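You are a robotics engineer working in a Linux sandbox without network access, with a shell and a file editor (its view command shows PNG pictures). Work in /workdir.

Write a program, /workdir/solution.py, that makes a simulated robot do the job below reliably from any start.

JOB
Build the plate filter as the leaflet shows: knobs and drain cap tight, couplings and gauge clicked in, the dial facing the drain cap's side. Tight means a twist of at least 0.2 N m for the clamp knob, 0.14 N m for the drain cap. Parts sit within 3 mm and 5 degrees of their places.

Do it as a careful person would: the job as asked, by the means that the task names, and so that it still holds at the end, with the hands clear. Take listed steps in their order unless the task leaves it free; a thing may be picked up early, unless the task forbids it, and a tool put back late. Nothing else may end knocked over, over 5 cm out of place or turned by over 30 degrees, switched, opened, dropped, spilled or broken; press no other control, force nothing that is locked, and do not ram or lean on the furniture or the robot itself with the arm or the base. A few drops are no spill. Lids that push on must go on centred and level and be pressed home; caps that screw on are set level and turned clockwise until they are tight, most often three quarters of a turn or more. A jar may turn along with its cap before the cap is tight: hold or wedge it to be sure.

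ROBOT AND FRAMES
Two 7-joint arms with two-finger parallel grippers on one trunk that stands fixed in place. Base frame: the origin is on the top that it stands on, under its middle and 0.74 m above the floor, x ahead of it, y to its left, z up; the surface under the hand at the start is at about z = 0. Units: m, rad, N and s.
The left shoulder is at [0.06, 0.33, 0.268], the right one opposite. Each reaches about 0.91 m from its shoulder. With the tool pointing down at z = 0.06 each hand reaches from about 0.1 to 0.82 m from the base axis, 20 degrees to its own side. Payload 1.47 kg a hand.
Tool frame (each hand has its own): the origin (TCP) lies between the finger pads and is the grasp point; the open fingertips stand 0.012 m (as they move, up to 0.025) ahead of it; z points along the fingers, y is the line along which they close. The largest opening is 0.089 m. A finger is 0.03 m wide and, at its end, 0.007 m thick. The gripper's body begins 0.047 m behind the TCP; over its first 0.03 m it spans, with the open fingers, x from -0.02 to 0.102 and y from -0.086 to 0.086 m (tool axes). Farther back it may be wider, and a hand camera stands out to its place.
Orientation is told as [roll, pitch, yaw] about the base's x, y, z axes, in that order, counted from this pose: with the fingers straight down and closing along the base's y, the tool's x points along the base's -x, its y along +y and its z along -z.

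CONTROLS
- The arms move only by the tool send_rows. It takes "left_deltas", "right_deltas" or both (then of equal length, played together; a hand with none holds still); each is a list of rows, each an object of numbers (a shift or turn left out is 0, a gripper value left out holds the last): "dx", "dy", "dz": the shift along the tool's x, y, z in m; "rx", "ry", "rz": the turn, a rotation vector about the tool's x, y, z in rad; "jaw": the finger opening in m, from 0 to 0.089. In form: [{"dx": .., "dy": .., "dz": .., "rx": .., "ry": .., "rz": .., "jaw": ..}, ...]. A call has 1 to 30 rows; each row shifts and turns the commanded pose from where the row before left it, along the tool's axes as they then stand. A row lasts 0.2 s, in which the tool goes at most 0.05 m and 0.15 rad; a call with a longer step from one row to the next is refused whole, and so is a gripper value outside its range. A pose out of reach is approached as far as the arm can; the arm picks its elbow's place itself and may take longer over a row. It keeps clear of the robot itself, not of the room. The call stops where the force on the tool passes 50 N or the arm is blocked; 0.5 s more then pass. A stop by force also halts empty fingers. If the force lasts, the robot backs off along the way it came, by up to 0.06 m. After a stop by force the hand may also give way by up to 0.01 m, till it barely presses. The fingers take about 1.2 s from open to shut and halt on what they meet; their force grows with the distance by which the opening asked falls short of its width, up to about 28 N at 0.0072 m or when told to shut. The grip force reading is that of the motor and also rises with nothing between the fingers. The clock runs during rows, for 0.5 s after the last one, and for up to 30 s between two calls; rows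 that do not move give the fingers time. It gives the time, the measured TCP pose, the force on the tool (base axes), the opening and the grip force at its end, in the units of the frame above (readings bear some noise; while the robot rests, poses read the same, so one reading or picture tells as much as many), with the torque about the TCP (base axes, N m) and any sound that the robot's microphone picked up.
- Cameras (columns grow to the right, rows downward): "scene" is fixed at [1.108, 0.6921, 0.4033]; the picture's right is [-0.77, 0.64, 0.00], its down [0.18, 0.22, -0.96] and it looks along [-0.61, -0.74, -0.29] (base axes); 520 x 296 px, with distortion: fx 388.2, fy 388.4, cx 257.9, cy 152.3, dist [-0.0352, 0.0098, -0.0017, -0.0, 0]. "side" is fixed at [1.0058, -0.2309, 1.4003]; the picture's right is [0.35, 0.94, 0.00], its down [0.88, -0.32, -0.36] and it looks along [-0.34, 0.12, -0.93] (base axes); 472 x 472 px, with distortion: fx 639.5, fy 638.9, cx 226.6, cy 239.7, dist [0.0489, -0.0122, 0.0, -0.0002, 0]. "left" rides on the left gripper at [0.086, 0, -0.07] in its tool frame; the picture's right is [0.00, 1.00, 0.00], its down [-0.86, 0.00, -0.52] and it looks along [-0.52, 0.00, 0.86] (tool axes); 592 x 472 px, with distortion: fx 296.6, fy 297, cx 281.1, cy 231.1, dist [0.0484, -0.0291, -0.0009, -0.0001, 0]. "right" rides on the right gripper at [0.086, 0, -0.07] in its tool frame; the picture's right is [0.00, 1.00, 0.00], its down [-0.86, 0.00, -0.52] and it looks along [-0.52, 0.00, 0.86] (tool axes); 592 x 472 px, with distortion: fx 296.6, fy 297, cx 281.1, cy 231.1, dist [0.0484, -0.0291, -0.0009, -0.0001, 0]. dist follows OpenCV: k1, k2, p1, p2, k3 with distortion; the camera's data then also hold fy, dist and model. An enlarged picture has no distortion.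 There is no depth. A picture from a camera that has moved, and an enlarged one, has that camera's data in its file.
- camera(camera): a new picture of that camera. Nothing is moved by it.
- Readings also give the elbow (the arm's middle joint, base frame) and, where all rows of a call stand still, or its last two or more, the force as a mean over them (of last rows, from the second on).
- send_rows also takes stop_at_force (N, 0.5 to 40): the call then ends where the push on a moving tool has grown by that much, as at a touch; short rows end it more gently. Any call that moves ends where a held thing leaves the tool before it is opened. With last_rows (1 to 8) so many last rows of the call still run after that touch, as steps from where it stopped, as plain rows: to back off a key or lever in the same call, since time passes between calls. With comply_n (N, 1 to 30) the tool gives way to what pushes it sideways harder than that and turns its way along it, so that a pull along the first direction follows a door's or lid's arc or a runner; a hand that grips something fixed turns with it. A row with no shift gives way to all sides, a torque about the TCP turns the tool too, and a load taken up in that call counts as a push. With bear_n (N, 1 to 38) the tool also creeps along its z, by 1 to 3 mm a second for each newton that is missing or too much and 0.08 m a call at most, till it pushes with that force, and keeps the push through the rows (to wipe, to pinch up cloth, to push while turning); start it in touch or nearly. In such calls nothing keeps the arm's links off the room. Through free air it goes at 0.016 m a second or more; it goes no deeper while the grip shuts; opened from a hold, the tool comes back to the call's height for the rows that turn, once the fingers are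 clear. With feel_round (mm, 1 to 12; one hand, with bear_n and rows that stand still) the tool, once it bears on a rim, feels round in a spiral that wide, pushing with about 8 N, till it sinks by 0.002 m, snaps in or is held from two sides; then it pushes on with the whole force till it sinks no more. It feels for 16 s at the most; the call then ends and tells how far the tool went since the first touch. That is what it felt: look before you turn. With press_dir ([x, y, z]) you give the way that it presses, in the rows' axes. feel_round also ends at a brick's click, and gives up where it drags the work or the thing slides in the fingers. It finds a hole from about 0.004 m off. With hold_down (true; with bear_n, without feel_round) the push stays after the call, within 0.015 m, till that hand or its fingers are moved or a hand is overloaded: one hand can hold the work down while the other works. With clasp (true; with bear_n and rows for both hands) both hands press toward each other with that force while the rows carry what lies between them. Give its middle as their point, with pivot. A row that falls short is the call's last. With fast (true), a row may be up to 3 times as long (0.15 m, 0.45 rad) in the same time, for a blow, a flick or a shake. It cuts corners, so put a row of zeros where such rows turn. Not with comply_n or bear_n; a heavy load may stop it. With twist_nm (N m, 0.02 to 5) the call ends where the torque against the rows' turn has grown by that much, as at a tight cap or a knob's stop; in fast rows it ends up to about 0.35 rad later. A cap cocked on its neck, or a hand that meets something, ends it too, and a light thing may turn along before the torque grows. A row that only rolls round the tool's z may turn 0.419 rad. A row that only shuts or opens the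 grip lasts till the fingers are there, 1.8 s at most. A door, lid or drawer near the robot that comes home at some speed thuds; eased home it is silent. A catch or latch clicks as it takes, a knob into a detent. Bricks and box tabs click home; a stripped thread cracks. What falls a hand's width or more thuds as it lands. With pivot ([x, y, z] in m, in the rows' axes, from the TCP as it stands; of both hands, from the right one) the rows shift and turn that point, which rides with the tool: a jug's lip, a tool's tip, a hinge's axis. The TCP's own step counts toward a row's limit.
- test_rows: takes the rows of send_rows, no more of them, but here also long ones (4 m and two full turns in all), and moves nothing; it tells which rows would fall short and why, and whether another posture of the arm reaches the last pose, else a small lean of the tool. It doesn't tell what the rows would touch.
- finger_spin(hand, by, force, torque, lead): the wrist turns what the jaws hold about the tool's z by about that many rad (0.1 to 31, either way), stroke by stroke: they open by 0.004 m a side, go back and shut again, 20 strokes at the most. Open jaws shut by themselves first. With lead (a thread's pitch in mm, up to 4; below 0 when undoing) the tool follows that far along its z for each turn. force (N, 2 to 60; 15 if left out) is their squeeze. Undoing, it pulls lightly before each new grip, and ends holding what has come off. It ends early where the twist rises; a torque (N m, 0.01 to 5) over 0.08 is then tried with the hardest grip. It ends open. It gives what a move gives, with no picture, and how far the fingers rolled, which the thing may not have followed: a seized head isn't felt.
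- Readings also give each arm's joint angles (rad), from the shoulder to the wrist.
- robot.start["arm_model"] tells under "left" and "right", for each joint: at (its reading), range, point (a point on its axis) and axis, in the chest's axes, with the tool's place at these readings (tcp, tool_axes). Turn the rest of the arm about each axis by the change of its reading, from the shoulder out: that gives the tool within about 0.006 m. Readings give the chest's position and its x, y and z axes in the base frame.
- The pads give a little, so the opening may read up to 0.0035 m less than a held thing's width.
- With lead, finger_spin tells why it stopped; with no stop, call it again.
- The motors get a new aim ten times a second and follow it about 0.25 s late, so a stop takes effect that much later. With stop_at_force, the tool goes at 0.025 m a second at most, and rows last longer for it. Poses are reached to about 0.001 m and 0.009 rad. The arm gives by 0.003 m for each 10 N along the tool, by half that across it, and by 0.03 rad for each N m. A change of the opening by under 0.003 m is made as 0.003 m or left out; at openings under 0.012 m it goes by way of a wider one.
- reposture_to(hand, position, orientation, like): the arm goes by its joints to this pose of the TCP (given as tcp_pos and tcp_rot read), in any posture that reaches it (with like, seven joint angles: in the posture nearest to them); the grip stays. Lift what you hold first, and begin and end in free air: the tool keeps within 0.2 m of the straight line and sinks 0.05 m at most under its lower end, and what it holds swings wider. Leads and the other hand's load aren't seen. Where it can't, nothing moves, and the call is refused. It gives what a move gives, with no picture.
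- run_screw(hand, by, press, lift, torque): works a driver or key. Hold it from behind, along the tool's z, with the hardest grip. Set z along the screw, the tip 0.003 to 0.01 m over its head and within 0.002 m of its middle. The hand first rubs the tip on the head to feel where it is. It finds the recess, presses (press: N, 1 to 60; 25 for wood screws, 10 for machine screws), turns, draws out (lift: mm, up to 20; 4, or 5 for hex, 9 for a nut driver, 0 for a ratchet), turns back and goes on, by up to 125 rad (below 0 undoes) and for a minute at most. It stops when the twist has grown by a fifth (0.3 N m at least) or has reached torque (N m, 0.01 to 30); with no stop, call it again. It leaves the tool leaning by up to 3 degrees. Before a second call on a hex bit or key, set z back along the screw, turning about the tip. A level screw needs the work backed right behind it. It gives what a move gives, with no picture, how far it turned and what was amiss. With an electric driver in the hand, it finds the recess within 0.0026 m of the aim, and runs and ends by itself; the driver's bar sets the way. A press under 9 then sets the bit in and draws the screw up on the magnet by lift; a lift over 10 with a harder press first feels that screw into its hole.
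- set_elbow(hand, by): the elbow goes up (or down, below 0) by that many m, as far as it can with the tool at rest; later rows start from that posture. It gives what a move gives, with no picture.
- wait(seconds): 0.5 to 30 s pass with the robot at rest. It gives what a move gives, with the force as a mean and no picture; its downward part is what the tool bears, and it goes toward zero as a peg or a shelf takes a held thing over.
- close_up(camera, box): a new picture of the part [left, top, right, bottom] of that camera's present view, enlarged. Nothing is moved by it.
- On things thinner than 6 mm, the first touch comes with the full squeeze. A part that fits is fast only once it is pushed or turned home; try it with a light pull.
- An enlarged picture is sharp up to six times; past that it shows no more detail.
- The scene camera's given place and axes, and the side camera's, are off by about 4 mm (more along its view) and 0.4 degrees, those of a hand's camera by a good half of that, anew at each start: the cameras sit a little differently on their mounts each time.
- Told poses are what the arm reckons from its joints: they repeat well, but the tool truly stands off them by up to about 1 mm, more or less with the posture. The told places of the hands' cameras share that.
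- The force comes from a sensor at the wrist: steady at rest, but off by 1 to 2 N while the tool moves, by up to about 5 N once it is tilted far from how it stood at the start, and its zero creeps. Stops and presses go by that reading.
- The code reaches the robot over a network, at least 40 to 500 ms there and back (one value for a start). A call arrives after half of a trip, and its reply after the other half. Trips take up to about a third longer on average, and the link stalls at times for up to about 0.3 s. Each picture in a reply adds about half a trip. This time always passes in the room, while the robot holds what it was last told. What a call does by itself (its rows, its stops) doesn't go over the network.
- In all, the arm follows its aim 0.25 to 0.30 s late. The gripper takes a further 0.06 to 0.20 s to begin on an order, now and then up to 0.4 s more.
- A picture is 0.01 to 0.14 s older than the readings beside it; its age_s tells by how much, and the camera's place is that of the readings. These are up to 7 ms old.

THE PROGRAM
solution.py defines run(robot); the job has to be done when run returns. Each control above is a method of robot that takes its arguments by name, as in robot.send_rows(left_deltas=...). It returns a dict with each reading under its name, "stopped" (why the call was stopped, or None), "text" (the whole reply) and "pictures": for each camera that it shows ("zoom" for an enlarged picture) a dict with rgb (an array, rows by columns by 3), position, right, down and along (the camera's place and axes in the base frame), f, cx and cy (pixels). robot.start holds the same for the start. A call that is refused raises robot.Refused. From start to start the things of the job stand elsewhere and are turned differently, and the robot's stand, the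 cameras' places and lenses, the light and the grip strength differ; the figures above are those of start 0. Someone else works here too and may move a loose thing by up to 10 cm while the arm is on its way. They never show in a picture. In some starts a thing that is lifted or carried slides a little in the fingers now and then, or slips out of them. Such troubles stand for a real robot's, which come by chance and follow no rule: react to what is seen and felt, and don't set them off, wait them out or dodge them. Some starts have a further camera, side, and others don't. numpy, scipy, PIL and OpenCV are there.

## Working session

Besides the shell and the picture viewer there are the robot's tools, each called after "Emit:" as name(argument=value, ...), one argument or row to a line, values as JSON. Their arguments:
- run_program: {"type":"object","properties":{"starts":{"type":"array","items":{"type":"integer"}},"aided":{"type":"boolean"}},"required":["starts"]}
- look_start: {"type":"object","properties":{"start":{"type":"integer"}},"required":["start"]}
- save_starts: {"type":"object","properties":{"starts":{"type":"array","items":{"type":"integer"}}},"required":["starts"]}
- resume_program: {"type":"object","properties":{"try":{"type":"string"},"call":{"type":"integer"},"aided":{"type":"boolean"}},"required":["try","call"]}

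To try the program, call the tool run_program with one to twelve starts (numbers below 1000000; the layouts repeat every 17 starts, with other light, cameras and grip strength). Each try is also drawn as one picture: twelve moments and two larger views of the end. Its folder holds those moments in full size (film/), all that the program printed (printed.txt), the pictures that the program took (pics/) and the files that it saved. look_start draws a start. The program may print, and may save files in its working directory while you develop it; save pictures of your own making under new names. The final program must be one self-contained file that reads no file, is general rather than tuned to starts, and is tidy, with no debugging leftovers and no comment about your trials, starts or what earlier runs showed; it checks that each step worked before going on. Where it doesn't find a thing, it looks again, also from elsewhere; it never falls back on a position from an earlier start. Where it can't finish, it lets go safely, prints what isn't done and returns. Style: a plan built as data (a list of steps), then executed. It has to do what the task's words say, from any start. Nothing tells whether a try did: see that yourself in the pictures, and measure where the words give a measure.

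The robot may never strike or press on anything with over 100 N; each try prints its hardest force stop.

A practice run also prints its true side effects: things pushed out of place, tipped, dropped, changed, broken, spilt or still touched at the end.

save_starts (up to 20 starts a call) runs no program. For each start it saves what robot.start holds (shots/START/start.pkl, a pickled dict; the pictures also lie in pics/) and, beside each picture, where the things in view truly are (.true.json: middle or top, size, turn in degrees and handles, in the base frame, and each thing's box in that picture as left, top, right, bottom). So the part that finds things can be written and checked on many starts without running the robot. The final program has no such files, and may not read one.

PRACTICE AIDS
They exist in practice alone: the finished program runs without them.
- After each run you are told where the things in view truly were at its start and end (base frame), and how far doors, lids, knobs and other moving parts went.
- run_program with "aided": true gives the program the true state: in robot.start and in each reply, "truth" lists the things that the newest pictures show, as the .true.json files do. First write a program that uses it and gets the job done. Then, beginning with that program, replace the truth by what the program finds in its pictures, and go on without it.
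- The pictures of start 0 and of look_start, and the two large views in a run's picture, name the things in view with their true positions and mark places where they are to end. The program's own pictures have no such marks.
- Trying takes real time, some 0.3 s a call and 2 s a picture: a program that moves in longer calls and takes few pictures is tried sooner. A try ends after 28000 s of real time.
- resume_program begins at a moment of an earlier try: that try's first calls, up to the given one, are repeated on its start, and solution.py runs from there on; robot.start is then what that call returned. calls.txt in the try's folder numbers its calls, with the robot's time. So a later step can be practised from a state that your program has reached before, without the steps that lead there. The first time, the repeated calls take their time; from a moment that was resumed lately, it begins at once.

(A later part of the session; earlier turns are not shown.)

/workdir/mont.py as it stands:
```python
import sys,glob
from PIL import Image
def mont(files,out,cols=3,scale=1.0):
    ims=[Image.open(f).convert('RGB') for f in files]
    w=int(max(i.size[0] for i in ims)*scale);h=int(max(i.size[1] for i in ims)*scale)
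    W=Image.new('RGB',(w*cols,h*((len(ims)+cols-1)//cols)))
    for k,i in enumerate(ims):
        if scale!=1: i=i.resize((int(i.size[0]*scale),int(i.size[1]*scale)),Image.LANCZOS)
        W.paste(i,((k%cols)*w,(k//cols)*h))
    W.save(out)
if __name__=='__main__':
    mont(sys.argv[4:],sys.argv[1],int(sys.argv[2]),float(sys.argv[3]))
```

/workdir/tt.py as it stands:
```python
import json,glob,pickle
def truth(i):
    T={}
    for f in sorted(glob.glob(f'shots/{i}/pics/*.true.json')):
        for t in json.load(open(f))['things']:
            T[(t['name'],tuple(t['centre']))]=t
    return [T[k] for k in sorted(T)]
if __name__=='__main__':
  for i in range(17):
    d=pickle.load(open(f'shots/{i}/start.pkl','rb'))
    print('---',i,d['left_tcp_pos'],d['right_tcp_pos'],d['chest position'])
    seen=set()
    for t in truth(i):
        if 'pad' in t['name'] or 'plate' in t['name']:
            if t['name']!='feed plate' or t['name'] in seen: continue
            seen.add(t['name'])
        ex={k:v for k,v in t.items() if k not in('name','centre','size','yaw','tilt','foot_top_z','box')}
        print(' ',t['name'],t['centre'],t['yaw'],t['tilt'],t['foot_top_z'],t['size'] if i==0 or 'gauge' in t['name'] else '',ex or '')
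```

```bash
cd /workdir/runs/032_start4; cut -c1-260 dbg.txt | sed -n 1,110p
```

```text
   0     0    0 === STEP 0 bench surveyed
   6    11   15 find_base (502.7 -78.0 5.4|t0.1 y-0.1) 0.8255451014891906
  22    25   33  calibrate 0.62 (501.7 -79.5 7.4|t0.0 y-0.5) d [-1.  -1.5 -0.6] rot [-0.   0.  -0.4]
  22    25   33  calibrate 0.77 (499.6 -79.3 6.4|t0.0 y-0.1) d [-2.1  0.2 -1. ] rot [0.1 0.  0.3]
  22    25   33 mount [ 0.1  3.6 -0.5] [-0.03  0.1   0.1 ] [1.4868 1.4216 1.4535]
  37    37   52  ELBOW left [-0.069, 0.351, 0.536] [0.026, -0.618, -0.339, 2.145, -0.194, 1.592, -0.855] []
  44    48   65  ELBOW right [0.1679, -0.311, 0.5451] [-0.127, 0.223, 0.672, 1.778, -0.148, 1.185, 1.285] []
  62    60   86  calibrate 0.62 (500.2 -79.5 7.8|t0.0 y-0.8) d [ 0.6 -0.2 -0.2] rot [-0.   0.  -0.7]
  62    60   86  calibrate 0.65 (500.6 -79.9 6.3|t0.1 y-1.5) d [ 0.4 -0.3 -1.5] rot [-0.   0.  -0.6]
  62    60   87 mount [ 3.3 -2.1 -2.3] [-0.17 -0.5   1.04] [1.3294 1.1983 1.1905]
  78    68  106 leaflet (329.9 -107.5 0.0|t0.0 y-1.5) cpu3.0
  78    68  131 stock cpu24.2 MISSING ['drain plate', 'fine pad', 'head', 'knob', 'red coupling', 'blue coupling'] fine pad 0.87 (564.4 150.5 16.3|t2.1 y0.6); fine pad 0.80 (644.5 150.3 15.4|t1.9 y1.0); coarse pad 0.72 (644.3 230.3 15.5|t1.7 y-6.2); gauge 0.70
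 108   113  210 stock cpu23.9 MISSING ['fine pad', 'head', 'knob', 'blue coupling'] fine pad 0.87 (564.4 150.5 16.3|t2.1 y0.6); fine pad 0.80 (644.5 150.3 15.4|t1.9 y1.0); coarse pad 0.72 (644.3 230.3 15.5|t1.7 y-6.2); gauge 0.70 (413.6 236.9 18.0|t89.8 y-233.
 108   113  210 === STEP 1 layer 1: feed plate on the rods
 108   113  210 ROUTE feed plate (536.2 -271.1 15.9|t0.5 y-1.5) pick r(536.4 -270.9 38.9|y1.545 l-0.006,0.007) c0.08 r-1.2 o71 put r(500.6 -79.9 60.8|y1.545 l-0.000,-0.000) c0.25 r-0.9 o63 g0.00 cpu0.2
 116   147  240 examine feed plate 0.65 (536.4 -270.4 15.1|t0.2 y-1.4) d [ 0.1  0.6 -0.8] nv 2
 116   147  240 examine feed plate 0.65 (536.4 -270.4 15.1|t0.2 y-1.4) d [ 0.  0. -0.] nv 2
 116   147  240 ROUTE feed plate (536.4 -270.4 15.1|t0.0 y-1.4) pick r(536.4 -270.4 38.1|y1.546 l-0.000,-0.000) c0.08 r-1.3 o71 put r(500.6 -79.9 60.8|y1.545 l-0.000,-0.000) c0.25 r-0.9 o63 g0.00 cpu0.1
 120   153  245 send9 {'stop_at_force': 4.5} r(536.7 -270.8 37.7|y1.552 l-0.000,-0.000) r-1.18 q3 0.5 e0.52 F[-0.2  0.2 -0.1] T0.0 w70.8 
 121   154  249 send1  r(536.6 -270.8 37.9|y1.552 l0.000,0.002) r-1.18 q3 0.5 e0.52 F[0.  0.2 0. ] T0.01 w55.9 
 125   159  258 check_load 0.74 (500.7 -79.5 140.8|t0.2 y-0.7) d [ 0.7  0.1 -0.3] rot [-0.  -0.2  0.7]
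 126   159  258 check_base 0.72 (500.7 -80.0 7.3|t0.0 y-1.5) d [ 0.1 -0.2 -0.7] rot [-0.   0.  -0.1]
 128   167  270 send30 {'stop_at_force': 3.5} r(499.3 -80.9 73.8|y1.536 l0.000,0.001) r-0.74 q3 0.7 e0.52 F[-0.1  0.1 -0.3] T0.0 w55.9 
 129   168  275 send5 {'stop_at_force': 3.5} r(500.2 -80.4 60.8|y1.535 l0.000,0.001) r-0.72 q3 0.7 e0.51 F[-0.1  0.1  0.5] T0.01 w55.9 ['stopped in row 5 (right hand): FORCE']
 133   172  279 sight feed plate 0.76 (500.9 -80.7 38.2|t0.4 y-1.7) d [ 0.  -0.8  0.5] nv 1
 133   172  279 === STEP 2 layer 1: coarse pad in its plate
 133   172  280 ROUTE coarse pad (565.3 70.3 8.6|t8.0 y-8.8) pick l(562.8 72.8 33.3|y-0.676 l-0.097,-0.101) c0.10 r0.1 o61 put l(500.7 -80.0 73.3|y-1.598 l-0.000,-0.000) c0.63 r0.8 o53 g0.00 cpu0.5
 141   182  290 examine coarse pad 0.61 (563.9 70.7 13.2|t1.9 y-10.1) d [-1.1 -0.1  4.7] nv 2
 141   182  290 examine coarse pad 0.45 (563.9 70.7 13.2|t2.2 y-5.9) d [-0.1  0.1 -0.3] nv 2
 141   182  291 ROUTE coarse pad (563.9 70.7 13.2|t0.0 y-10.1) pick l(563.9 70.7 38.2|y-0.000 l-0.000,-0.000) c0.10 r-0.7 o61 put l(500.7 -80.0 73.3|y-1.598 l-0.000,-0.000) c0.63 r0.8 o53 g0.00 cpu0.1
 147   189  298 send9 {'stop_at_force': 4.5} l(563.0 70.7 38.0|y-0.001 l-0.002,-0.002) r-0.67 q3 0.4 e0.48 F[-0.1 -0.4  0. ] T0.01 w60.7 
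 148   190  301 send1  l(563.0 70.7 38.2|y-0.001 l-0.002,-0.002) r-0.67 q3 0.4 e0.48 F[-0.1 -0.3  0.3] T0.01 w46.0 
 152   196  312 check_load 0.63 (499.1 -80.6 69.7|t1.7 y-91.7) d [-0.1 -0.3  1.9] rot [ 1.8 -0.   0. ]
 153   196  313 check_base 0.73 (499.8 -80.2 6.9|t0.0 y-0.1) d [-1.  -0.2 -1.1] rot [ 0.  -0.   1.5]
 157   201  321 send8 {'stop_at_force': 3.5} l(500.7 -79.4 72.9|y-1.575 l-0.037,-0.005) r0.53 q3 0.7 e0.46 F[-0.4 -0.3  0.5] T0.0 w46.0 ['stopped in row 8 (left hand): FORCE']
 159   203  325 send3 {'stop_at_force': 3.5} l(500.2 -77.7 72.5|y-1.575 l-0.033,0.007) r0.54 q3 0.7 e0.46 F[-0.3 -0.8  0.3] T0.0 w46.0 ['stopped in row 3 (left hand): FORCE']
 161   205  330 send3 {'stop_at_force': 3.5} l(499.7 -78.3 72.6|y-1.575 l-0.028,0.000) r0.53 q3 0.7 e0.46 F[-0.3 -0.1  0.4] T0.0 w46.0 ['stopped in row 3 (left hand): FORCE']
 163   207  335 send3 {'stop_at_force': 3.5} l(499.4 -77.6 72.5|y-1.568 l-0.035,-0.005) r0.52 q3 0.7 e0.46 F[-0.5 -0.4  0.2] T0.01 w46.0 ['stopped in row 3 (left hand): FORCE']
 165   209  339 send3 {'stop_at_force': 3.5} l(500.0 -78.8 72.8|y-1.574 l-0.032,0.007) r0.54 q3 0.7 e0.46 F[-0.9  0.1  0.2] T0.01 w46.0 ['stopped in row 3 (left hand): FORCE']
 167   211  343 send3 {'stop_at_force': 3.5} l(500.1 -77.7 72.6|y-1.575 l-0.038,0.002) r0.54 q3 0.7 e0.46 F[-0.3 -0.1 -0.2] T0.0 w46.0 ['stopped in row 3 (left hand): FORCE']
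 169   213  348 send3 {'stop_at_force': 3.5} l(500.1 -79.3 72.7|y-1.576 l-0.033,-0.004) r0.53 q3 0.7 e0.46 F[-0.5  0.1  0.6] T0.0 w46.0 ['stopped in row 3 (left hand): FORCE']
 171   215  354 send3 {'stop_at_force': 3.5} l(500.8 -78.0 72.6|y-1.571 l-0.033,0.006) r0.53 q3 0.7 e0.46 F[-0.3 -0.2  0.4] T0.01 w46.0 ['stopped in row 3 (left hand): FORCE']
 173   217  359 send3 {'stop_at_force': 3.5} l(498.5 -78.7 72.5|y-1.570 l-0.030,-0.002) r0.52 q3 0.7 e0.46 F[-0.2 -0.4  0.2] T0.01 w46.0 ['stopped in row 3 (left hand): FORCE']
 175   219  365 send3 {'stop_at_force': 3.5} l(499.4 -76.9 72.6|y-1.570 l-0.033,0.005) r0.53 q3 0.7 e0.46 F[-0.3 -0.1  0.1] T0.01 w46.0 ['stopped in row 3 (left hand): FORCE']
 177   222  372 send3 {'stop_at_force': 3.5} l(500.0 -79.5 72.7|y-1.578 l-0.040,0.000) r0.54 q3 0.7 e0.46 F[-0.3 -0.2  0.7] T0.0 w46.0 ['stopped in row 3 (left hand): FORCE']
 179   224  376 send3 {'stop_at_force': 3.5} l(501.3 -77.6 72.5|y-1.569 l-0.028,-0.000) r0.53 q3 0.7 e0.46 F[-0.5 -0.4  0.2] T0.0 w46.0 ['stopped in row 3 (left hand): FORCE']
 181   226  381 send3 {'stop_at_force': 3.5} l(499.1 -79.8 72.6|y-1.578 l-0.033,0.002) r0.54 q3 0.7 e0.46 F[-0.5 -0.5  0.2] T0.02 w46.0 ['stopped in row 3 (left hand): FORCE']
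 183   227  385 check_load 0.67 (499.0 -81.6 67.1|t0.6 y-90.3) d [-0.2 -0.6  0.4] rot [-0.6 -0.   0. ]
 184   227  386 check_base 0.73 (499.6 -80.3 6.7|t0.0 y-0.1) d [-0.1 -0.1 -1.3] rot [-0. -0. -0.]
 188   232  393 send8 {'stop_at_force': 3.5} l(499.7 -77.8 72.5|y-1.578 l-0.021,0.000) r0.53 q3 0.6 e0.46 F[-0.3 -0.1  0.6] T0.01 w46.0 ['stopped in row 8 (left hand): FORCE']
 190   234  398 send3 {'stop_at_force': 3.5} l(500.7 -77.6 72.4|y-1.578 l-0.026,0.007) r0.54 q3 0.6 e0.46 F[ 0.  -0.1  0.1] T0.0 w46.0 ['stopped in row 3 (left hand): FORCE']
 192   236  403 send3 {'stop_at_force': 3.5} l(499.6 -78.4 72.5|y-1.570 l-0.021,-0.002) r0.53 q3 0.6 e0.46 F[-0.3 -0.5  0.1] T0.01 w46.0 ['stopped in row 3 (left hand): FORCE']
 194   238  407 send3 {'stop_at_force': 3.5} l(499.8 -77.1 72.4|y-1.570 l-0.021,-0.000) r0.53 q3 0.6 e0.46 F[-0.1 -0.3  0.2] T0.01 w46.0 ['stopped in row 3 (left hand): FORCE']
 196   240  412 send3 {'stop_at_force': 3.5} l(500.2 -78.8 72.5|y-1.578 l-0.025,0.007) r0.54 q3 0.6 e0.46 F[-0.1  0.   0.2] T0.02 w46.0 ['stopped in row 3 (left hand): FORCE']
 198   242  417 send3 {'stop_at_force': 3.5} l(500.3 -77.7 72.7|y-1.578 l-0.028,-0.005) r0.54 q3 0.6 e0.46 F[-0.6 -0.1 -0.3] T0.01 w46.0 ['stopped in row 3 (left hand): FORCE']
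 200   244  422 send3 {'stop_at_force': 3.5} l(499.7 -78.6 72.5|y-1.569 l-0.021,-0.000) r0.53 q3 0.6 e0.46 F[-0.1 -0.4  0.1] T0.01 w46.0 ['stopped in row 3 (left hand): FORCE']
 202   246  427 send3 {'stop_at_force': 3.5} l(500.6 -78.1 72.5|y-1.569 l-0.021,-0.000) r0.53 q3 0.6 e0.46 F[ 0.  -0.7  0. ] T0.01 w46.0 ['stopped in row 3 (left hand): FORCE']
 204   248  432 send3 {'stop_at_force': 3.5} l(498.9 -77.9 72.4|y-1.578 l-0.021,0.000) r0.54 q3 0.6 e0.46 F[-0.3 -0.2  0.2] T0.01 w46.0 ['stopped in row 3 (left hand): FORCE']
 206   250  437 send3 {'stop_at_force': 3.5} l(499.6 -76.4 72.5|y-1.577 l-0.024,0.007) r0.55 q3 0.6 e0.46 F[-0.4 -0.5 -0.2] T0.01 w46.0 ['stopped in row 3 (left hand): FORCE']
 208   252  442 send3 {'stop_at_force': 3.5} l(500.5 -79.5 72.3|y-1.568 l-0.021,-0.000) r0.53 q3 0.6 e0.46 F[-0.2 -0.4  0.4] T0.0 w46.0 ['stopped in row 3 (left hand): FORCE']
 210   254  447 send3 {'stop_at_force': 3.5} l(500.5 -76.8 72.4|y-1.578 l-0.019,0.000) r0.54 q3 0.6 e0.46 F[-0.6 -0.3  0.4] T0.01 w46.0 ['stopped in row 3 (left hand): FORCE']
 212   256  451 send3 {'stop_at_force': 3.5} l(499.4 -79.1 72.6|y-1.569 l-0.024,0.007) r0.54 q3 0.6 e0.46 F[-0.3  0.3 -0.3] T0.02 w46.0 ['stopped in row 3 (left hand): FORCE']
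 214   257  453 check_load 0.68 (499.3 -81.9 65.5|t0.6 y-89.9) d [ 0.2 -0.3  0.1] rot [-0.4  0.   0. ]
 215   257  454 check_base 0.73 (499.9 -80.3 6.8|t0.0 y-0.1) d [ 0.2 -0.  -1.2] rot [ 0. -0.  0.]
 219   262  461 send8 {'stop_at_force': 3.5} l(500.4 -78.1 72.4|y-1.569 l-0.014,0.003) r0.53 q3 0.6 e0.46 F[-0.1 -0.1  0.1] T0.01 w46.0 ['stopped in row 8 (left hand): FORCE']
 221   264  465 send4 {'stop_at_force': 3.5} l(501.0 -77.5 72.5|y-1.575 l-0.016,0.000) r0.54 q3 0.6 e0.46 F[-0.3 -0.1  0.2] T0.0 w46.0 ['stopped in row 3 (left hand): FORCE']
 223   266  469 send4 {'stop_at_force': 3.5} l(498.8 -78.1 72.3|y-1.575 l-0.016,0.000) r0.54 q3 0.6 e0.46 F[ 0.2 -0.3 -0.1] T0.01 w46.0 ['stopped in row 3 (left hand): FORCE']
 225   268  473 send4 {'stop_at_force': 3.5} l(499.6 -77.4 72.5|y-1.575 l-0.016,0.000) r0.54 q3 0.6 e0.46 F[ 0.3 -0.3 -0.3] T0.01 w46.0 ['stopped in row 3 (left hand): FORCE']
 227   270  477 send4 {'stop_at_force': 3.5} l(501.0 -78.4 72.4|y-1.575 l-0.016,0.000) r0.54 q3 0.6 e0.46 F[-0.1 -0.4 -0.2] T0.01 w46.0 ['stopped in row 3 (left hand): FORCE']
 229   272  481 send4 {'stop_at_force': 3.5} l(500.4 -77.9 72.3|y-1.566 l-0.016,-0.000) r0.53 q3 0.6 e0.46 F[-0.1  0.1  0. ] T0.0 w46.0 ['stopped in row 3 (left hand): FORCE']
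 231   273  485 send4 {'stop_at_force': 3.5} l(499.8 -78.6 72.4|y-1.575 l-0.016,0.000) r0.54 q3 0.6 e0.46 F[-0.3 -0.3 -0.2] T0.01 w46.0 ['stopped in row 3 (left hand): FORCE']
 233   275  490 send4 {'stop_at_force': 3.5} l(501.1 -77.8 72.3|y-1.575 l-0.016,0.002) r0.54 q3 0.6 e0.46 F[-0.1 -0.3  0.4] T0.01 w46.0 ['stopped in row 3 (left hand): FORCE']
 235   278  495 send4 {'stop_at_force': 3.5} l(498.9 -78.0 72.5|y-1.575 l-0.016,0.000) r0.54 q3 0.6 e0.46 F[ 0.1 -0.3  0.1] T0.01 w46.0 ['stopped in row 3 (left hand): FORCE']
 237   280  499 send4 {'stop_at_force': 3.5} l(499.4 -76.7 72.7|y-1.575 l-0.016,0.000) r0.54 q3 0.6 e0.46 F[ 0.2 -0.2  0.2] T0.01 w46.0 ['stopped in row 3 (left hand): FORCE']
 239   282  504 send4 {'stop_at_force': 3.5} l(500.2 -79.0 72.3|y-1.566 l-0.016,-0.000) r0.53 q3 0.6 e0.46 F[-0.3  0.1  0.1] T0.01 w46.0 ['stopped in row 3 (left hand): FORCE']
 241   284  509 send4 {'stop_at_force': 3.5} l(500.7 -77.2 72.2|y-1.575 l-0.015,0.002) r0.54 q3 0.6 e0.46 F[-0.5 -0.1 -0.1] T0.01 w46.0 ['stopped in row 3 (left hand): FORCE']
 243   286  514 send4 {'stop_at_force': 3.5} l(499.3 -78.5 72.4|y-1.575 l-0.015,0.000) r0.54 q3 0.6 e0.46 F[-0.2 -0.1 -0.2] T0.01 w46.0 ['stopped in row 3 (left hand): FORCE']
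 244   287  516 TROUBLE Trouble('the coarse pad would not go down into place')
 245   290  522  send18 {'stop_at_force': 3.5} l(499.7 -78.7 72.4|y-1.575 l-0.014,0.000) r0.54 q3 0.6 e0.46 F[-0.4 -0.2  0.2] T0.02 w46.0 ['stopped in row 5 (left hand): FORCE']
 262   310  554 stock cpu10.3 MISSING ['coarse pad', 'head', 'blue coupling'] fine pad 0.87 (564.4 150.5 16.3|t2.1 y0.6); fine pad 0.80 (644.5 150.3 15.4|t1.9 y1.0); coarse pad 0.72 (644.3 230.3 15.5|t1.7 y-6.2); gauge 0.70 (413.6 236.9 18.0|t89.8 y-233.8); kn
 262   310  554 ROUTE coarse pad (644.3 230.3 15.5|t1.7 y-6.2) pick l(643.7 229.8 40.5|y-0.937 l0.017,-0.024) c0.10 r0.6 o61 put l(499.9 -80.3 73.3|y-1.572 l-0.000,-0.000) c0.63 r0.7 o53 g0.00 cpu0.2
 270   332  574 examine coarse pad 0.85 (644.8 229.9 16.2|t0.3 y-6.9) d [ 0.6 -0.4  0.7] nv 2
 270   332  574 examine coarse pad 0.84 (644.8 229.9 16.2|t0.3 y-1.6) d [-0.  -0.   0.1] nv 2
 270   332  574 ROUTE coarse pad (644.8 229.9 16.2|t0.0 y-6.9) pick l(644.8 229.9 41.2|y0.000 l-0.000,-0.000) c0.10 r-0.3 o61 put l(499.9 -80.3 73.3|y-1.572 l-0.000,-0.000) c0.63 r0.7 o53 g0.00 cpu0.2
 275   338  580 send9 {'stop_at_force': 4.5} l(644.8 229.5 41.2|y0.000 l-0.003,-0.005) r-0.25 q3 0.2 e0.47 F[ 0.2 -0.4 -0.4] T0.0 w60.7 
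 276   341  585 send1  l(644.9 229.6 41.3|y0.000 l-0.003,-0.007) r-0.25 q3 0.2 e0.47 F[ 0.1 -0.6 -0.2] T0.01 w46.0 
 280   347  595 check_load 0.69 (499.2 -80.6 67.3|t0.6 y-89.9) d [ 0.1 -0.3 -0.1] rot [0.4 0.  0. ]
 281   347  596 check_base 0.72 (499.8 -80.3 6.9|t0.0 y-0.0) d [-0.1  0.  -1.1] rot [ 0. -0.  0.]
 284   351  603 send8 {'stop_at_force': 3.5} l(499.5 -80.6 77.2|y-1.569 l-0.016,-0.000) r0.58 q3 0.5 e0.47 F[0.  0.1 0.2] T0.0 w46.0 ['stopped in row 7 (left hand): FORCE']
 286   352  607 send4 {'stop_at_force': 3.5} l(500.4 -79.6 77.3|y-1.569 l-0.009,0.005) r0.59 q3 0.5 e0.47 F[ 0.3 -0.1 -0.1] T0.0 w46.0 ['stopped in row 3 (left hand): FORCE']
 288   355  611 send4 {'stop_at_force': 3.5} l(499.3 -80.5 77.1|y-1.570 l-0.016,-0.000) r0.58 q3 0.5 e0.47 F[ 0.4 -0.4 -0.3] T0.0 w46.0 ['stopped in row 3 (left hand): FORCE']
 290   357  616 send4 {'stop_at_force': 3.5} l(499.0 -79.0 77.1|y-1.573 l-0.012,0.004) r0.59 q3 0.5 e0.47 F[ 0.   0.  -0.2] T0.0 w46.0 ['stopped in row 3 (left hand): FORCE']
 292   359  621 send4 {'stop_at_force': 3.5} l(499.8 -79.7 77.1|y-1.574 l-0.012,0.004) r0.59 q3 0.5 e0.47 F[ 0.  -0.1  0.1] T0.0 w46.0 ['stopped in row 3 (left hand): FORCE']
 294   361  625 send4 {'stop_at_force': 3.5} l(499.9 -80.2 77.1|y-1.574 l-0.012,0.004) r0.59 q3 0.5 e0.47 F[ 0.2 -0.5 -0.3] T0.0 w46.0 ['stopped in row 3 (left hand): FORCE']
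 296   363  630 send4 {'stop_at_force': 3.5} l(500.0 -80.5 77.1|y-1.566 l-0.019,-0.002) r0.58 q3 0.5 e0.47 F[-0.2 -0.1  0.1] T0.0 w46.0 ['stopped in row 3 (left hand): FORCE']
 298   365  634 send4 {'stop_at_force': 3.5} l(500.4 -79.3 77.1|y-1.573 l-0.012,0.003) r0.59 q3 0.5 e0.47 F[ 0.2 -0.6 -0.1] T0.01 w46.0 ['stopped in row 3 (left hand): FORCE']
 300   367  638 send4 {'stop_at_force': 3.5} l(498.7 -80.5 77.1|y-1.573 l-0.010,0.004) r0.59 q3 0.5 e0.47 F[-0.2 -0.1 -0.1] T0.01 w46.0 ['stopped in row 3 (left hand): FORCE']
 302   369  643 send4 {'stop_at_force': 3.5} l(497.9 -78.3 76.9|y-1.573 l-0.012,0.004) r0.59 q3 0.5 e0.47 F[ 0.1 -0.2 -0.5] T0.0 w46.0 ['stopped in row 2 (left hand): FORCE']
 304   371  647 send3 {'stop_at_force': 3.5} l(501.2 -81.0 77.3|y-1.564 l-0.017,-0.002) r0.58 q3 0.5 e0.47 F[-0.6 -0.3  0. ] T0.0 w46.0 ['stopped in row 3 (left hand): FORCE']
 306   373  652 send4 {'stop_at_force': 3.5} l(500.1 -79.2 77.0|y-1.574 l-0.010,0.004) r0.59 q3 0.5 e0.47 F[ 0.  -0.5  0.5] T0.0 w46.0 ['stopped in row 3 (left hand): FORCE']
 308   375  657 send3 {'stop_at_force': 3.5} l(499.1 -81.6 76.9|y-1.575 l-0.017,-0.002) r0.59 q3 0.5 e0.47 F[ 0.1 -0.1 -0.3] T0.01 w46.0 ['stopped in row 3 (left hand): FORCE']
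 310   376  659 check_load 0.68 (499.3 -80.8 67.1|t0.4 y-90.2) d [-0.3  0.2 -0.1] rot [0.7 0.  0. ]
 311   376  660 check_base 0.75 (499.9 -80.2 6.8|t0.0 y-0.1) d [ 0.1  0.1 -1.2] rot [ 0. -0. -0.]
 315   381  668 send8 {'stop_at_force': 3.5} l(500.0 -79.0 77.1|y-1.575 l-0.030,0.002) r0.60 q3 0.5 e0.47 F[ 0.1 -0.4  0. ] T0.01 w46.0 ['stopped in row 7 (left hand): FORCE']
 317   383  673 send4 {'stop_at_force': 3.5} l(500.8 -80.2 77.2|y-1.574 l-0.026,-0.005) r0.59 q3 0.5 e0.47 F[ 0.  -0.3  0.3] T0.01 w46.0 ['stopped in row 3 (left hand): FORCE']
 319   385  677 send4 {'stop_at_force': 3.5} l(499.4 -79.8 77.1|y-1.564 l-0.022,0.006) r0.59 q3 0.5 e0.47 F[ 0.5 -0.4  0.4] T0.01 w46.0 ['stopped in row 3 (left hand): FORCE']
 321   387  682 send4 {'stop_at_force': 3.5} l(500.0 -78.4 77.0|y-1.575 l-0.024,0.002) r0.60 q3 0.5 e0.47 F[ 0.4 -0.7  0.1] T0.0 w46.0 ['stopped in row 3 (left hand): FORCE']
 323   389  687 send4 {'stop_at_force': 3.5} l(500.3 -81.1 77.2|y-1.575 l-0.024,0.002) r0.60 q3 0.5 e0.47 F[ 0.1 -0.2 -0.1] T0.01 w46.0 ['stopped in row 3 (left hand): FORCE']
 325   391  693 send4 {'stop_at_force': 3.5} l(500.1 -78.9 77.0|y-1.575 l-0.024,0.002) r0.60 q3 0.5 e0.47 F[ 0.  -0.6 -0.2] T0.0 w46.0 ['stopped in row 3 (left hand): FORCE']
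 327   393  698 send4 {'stop_at_force': 3.5} l(499.5 -80.3 77.1|y-1.566 l-0.032,-0.002) r0.59 q3 0.5 e0.47 F[ 0.  -0.1  0. ] T0.01 w46.0 ['stopped in row 3 (left hand): FORCE']
```

```bash
cd /workdir/runs/032_start4; ls fits | head -30; python ../../mont.py /tmp/m.png 1 0.6 fits/0022_calibrate_77.jpg fits/0062_calibrate_65.jpg fits/0141_examinecoarse_pad_61.jpg; grep -a "stock cpu" dbg.txt | cut -c1-1200; cat ../../t1.py; cat ../../dev.py
```

```text
0022_calibrate_62.jpg
0022_calibrate_77.jpg
0062_calibrate_62.jpg
0062_calibrate_65.jpg
0116_examinefeed_plate_65.jpg
0125_check_load_74.jpg
0126_check_base_72.jpg
0133_sightfeed_plate_76.jpg
0141_examinecoarse_pad_45.jpg
0141_examinecoarse_pad_61.jpg
0152_check_load_63.jpg
0153_check_base_73.jpg
0183_check_load_67.jpg
0184_check_base_73.jpg
0214_check_load_68.jpg
0215_check_base_73.jpg
0270_examinecoarse_pad_84.jpg
0270_examinecoarse_pad_85.jpg
0280_check_load_69.jpg
0281_check_base_72.jpg
0310_check_load_68.jpg
0311_check_base_75.jpg
0341_check_load_71.jpg
0342_check_base_72.jpg
0386_examinecoarse_pad_72.jpg
0386_examinecoarse_pad_73.jpg
0396_check_load_76.jpg
0397_check_base_67.jpg
0426_check_load_80.jpg
0427_check_base_68.jpg
  78    68  131 stock cpu24.2 MISSING ['drain plate', 'fine pad', 'head', 'knob', 'red coupling', 'blue coupling'] fine pad 0.87 (564.4 150.5 16.3|t2.1 y0.6); fine pad 0.80 (644.5 150.3 15.4|t1.9 y1.0); coarse pad 0.72 (644.3 230.3 15.5|t1.7 y-6.2); gauge 0.70 (413.6 236.9 18.0|t89.8 y-233.8); knob 0.70 (305.1 166.8 1.8|t0.6 y5.3); feed plate 0.62 (535.5 -416.3 17.4|t1.5 y-1.4); drain cap 0.60 (526.7 204.0 8.4|t2.0 y-0.5); feed plate 0.58 (536.2 -271.1 15.9|t0.5 y-1.5); coarse pad 0.52 (565.3 70.3 8.6|t8.0 y-8.8); feed plate 0.47 (434.7 -413.0 12.8|t7.6 y-2.5); drain plate 0.47 (636.6 -418.1 14.1|t15.2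 y0.4)
 108   113  210 stock cpu23.9 MISSING ['fine pad', 'head', 'knob', 'blue coupling'] fine pad 0.87 (564.4 150.5 16.3|t2.1 y0.6); fine pad 0.80 (644.5 150.3 15.4|t1.9 y1.0); coarse pad 0.72 (644.3 230.3 15.5|t1.7 y-6.2); gauge 0.70 (413.6 236.9 18.0|t89.8 y-233.8); knob 0.70 (305.1 166.8 1.8|t0.6 y5.3); feed plate 0.62 (535.5 -416.3 17.4|t1.5 y-1.4); drain cap 0.60 (526.7 204.0 8.4|t2.0 y-0.5); feed plate 0.58 (536.2 -271.1 15.9|t0.5 y-1.5); coarse pad 0.52 (565.3 70.3 8.6|t8.0 y-8.8); feed plate 0.47 (434.7 -413.0 12.8|t7.6 y-2.5); drain plate 0.47 (636.6 -418.1 14.1|t15.2 y0.4); drain plate 0.56 (636.1 -271.9 13.6|t2.1 y-1.1); red coupling 0.42 (646.4 -20.6 21.4|t89.6 y-127.5)
 262   310  554 stock cpu10.3 MISSING ['coarse pad', 'head', 'blue coupling'] fine pad 0.87 (564.4 150.5 16.3|t2.1 y0.6); fine pad 0.80 (644.5 150.3 15.4|t1.9 y1.0); coarse pad 0.72 (644.3 230.3 15.5|t1.7 y-6.2); gauge 0.70 (413.6 236.9 18.0|t89.8 y-233.8); knob 0.70 (305.1 166.8 1.8|t0.6 y5.3); feed plate 0.62 (535.5 -416.3 17.4|t1.5 y-1.4); drain cap 0.60 (526.7 204.0 8.4|t2.0 y-0.5); feed plate 0.47 (434.7 -413.0 12.8|t7.6 y-2.5); drain plate 0.47 (636.6 -418.1 14.1|t15.2 y0.4); drain plate 0.56 (636.1 -271.9 13.6|t2.1 y-1.1); red coupling 0.42 (646.4 -20.6 21.4|t89.6 y-127.5); knob 0.55 (629.8 -94.3 8.4|t1.1 y6.6); fine pad 0.46 (650.8 66.4 15.9|t2.1 y-3.2)
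exec(open('dev.py').read())
np.set_printoptions(precision=3,suppress=True)
for f in sys.argv[1:]:
    V,base,lf=load_stock(f); n=int(f.split('start')[1].split('/')[0])
    t=time.time();P=find_parts(V,KINDS.values(),base,lf);print(f,'%.1fs'%(time.time()-t))
    compare(P,truth(n%17),verbose=len(sys.argv)<4)
import pickle,sys,time,glob,os
for f in sorted(glob.glob('/workdir/src/*.py')): exec(compile(open(f).read(),f,'exec'))
from xl import rpy
from PIL import Image
from tt import truth
TN={'feed plate':'feed plate','drain plate':'drain plate','coarse pad':'coarse pad','fine pad':'fine pad','filter head':'head','clamp knob':'knob','drain cap':'drain cap','inlet coupling':'red coupling','outlet coupling':'blue coupling'}
def draw(v,things,scale=1):
    im=cv2.resize(v.rgb,None,fx=scale,fy=scale).copy()
    for shape,pose in things:
        m=EdgeMatch(shape,pose,v,0.001)
        if m.count:
            px,_=v.project(apply(pose,m.points)); vote=m.pull(pose,0.0003)[2]
            for p,w in zip(px,vote): cv2.circle(im,tuple(int(round(x)) for x in (p+0.5)*scale-0.5),1,(0,255,255) if w>0.4 else (255,0,255),-1)
    return im
def sheet(ims,out,cols=3,scale=1):
    h=max(i.shape[0] for i in ims);w=max(i.shape[1] for i in ims)
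    W=Image.new('RGB',(w*cols,h*((len(ims)+cols-1)//cols)))
    for k,i in enumerate(ims): W.paste(Image.fromarray(i),((k%cols)*w,(k//cols)*h))
    W.resize((int(W.size[0]*scale),int(W.size[1]*scale)),Image.LANCZOS).save(out)
def compare(parts,T,verbose=True):
    used=set();bad=[];out=[]
    for t in T:
        c=[p for p in parts if p.kind.name==TN[t['name']]]
        cen=lambda p: apply(p.pose,(p.kind.shape.skin.min(0)+p.kind.shape.skin.max(0))/2)
        p=min(c,key=lambda p:np.linalg.norm(cen(p)-t['centre']),default=None)
        if p is None or np.linalg.norm(cen(p)-t['centre'])>0.012: bad.append(('MISS',t['name'],t['centre'])); continue
        used.add(id(p)); tilt=np.degrees(np.arccos(np.clip(p.pose[2,2],-1,1)))
        e=np.linalg.norm(cen(p)-t['centre'])*1000
        out.append('%s %.2f e%.0f t%+.0f'%(p.kind.name[:6],p.score,e,tilt-t['tilt']))
    for p in parts:
        if id(p) not in used: bad.append(('extra',p.kind.name,p.middle.round(3).tolist(),round(p.score,2),round(np.degrees(np.arccos(np.clip(p.pose[2,2],-1,1))))))
    if verbose: print('  ','; '.join(out))
    print('  ',bad)
def load_stock(f):
    ds,base,lf=pickle.load(open(f,'rb')); V=[]
    for d in ds:
        v=View.__new__(View); vars(v).update(d); v.tones=cv2.GaussianBlur(np.sqrt(v.rgb.astype(np.float32)+4),(0,0),0.9); v.in_the_way=[(BASE,base)]; V.append(v)
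    return V,base,lf
COL=dict(green=(0,120,0),orange=(255,128,0),brown=(130,80,30),yellow=(255,255,0),red=(255,0,0),blue=(0,0,255),white=(255,255,255),steel=(170,170,170),grey=(90,90,90),black=(0,0,0))
def labels(v):
    colour_mask(v,('red',)); return np.array([COL[n] for n in COLOUR_NAMES],np.uint8)[v.labels]
import json
def pic_view(run,n,side,state=None,opening=0.089):
    d=json.load(open(f'/workdir/runs/{run}/pics/{n:03d}_zoom.json')); d['rgb']=np.array(Image.open(f'/workdir/runs/{run}/pics/{n:03d}_zoom.png').convert('RGB'))
    st=pickle.load(open(state or sorted(glob.glob(f'/workdir/runs/{run}/step*.pkl'))[-1],'rb')); a=st['arms'][side=='right']
    Rc=np.column_stack([d['right'],d['down'],d['along']]); M=np.column_stack([[0,1,0],[-0.856,0,-0.517],[-0.517,0,0.856]])
    R=Rotation.from_matrix(Rc@M.T).as_matrix()
    return View(d,a['mount_error'],frame(R,np.array(d['position'])-R@CAMERA),opening,a['gains'])
```

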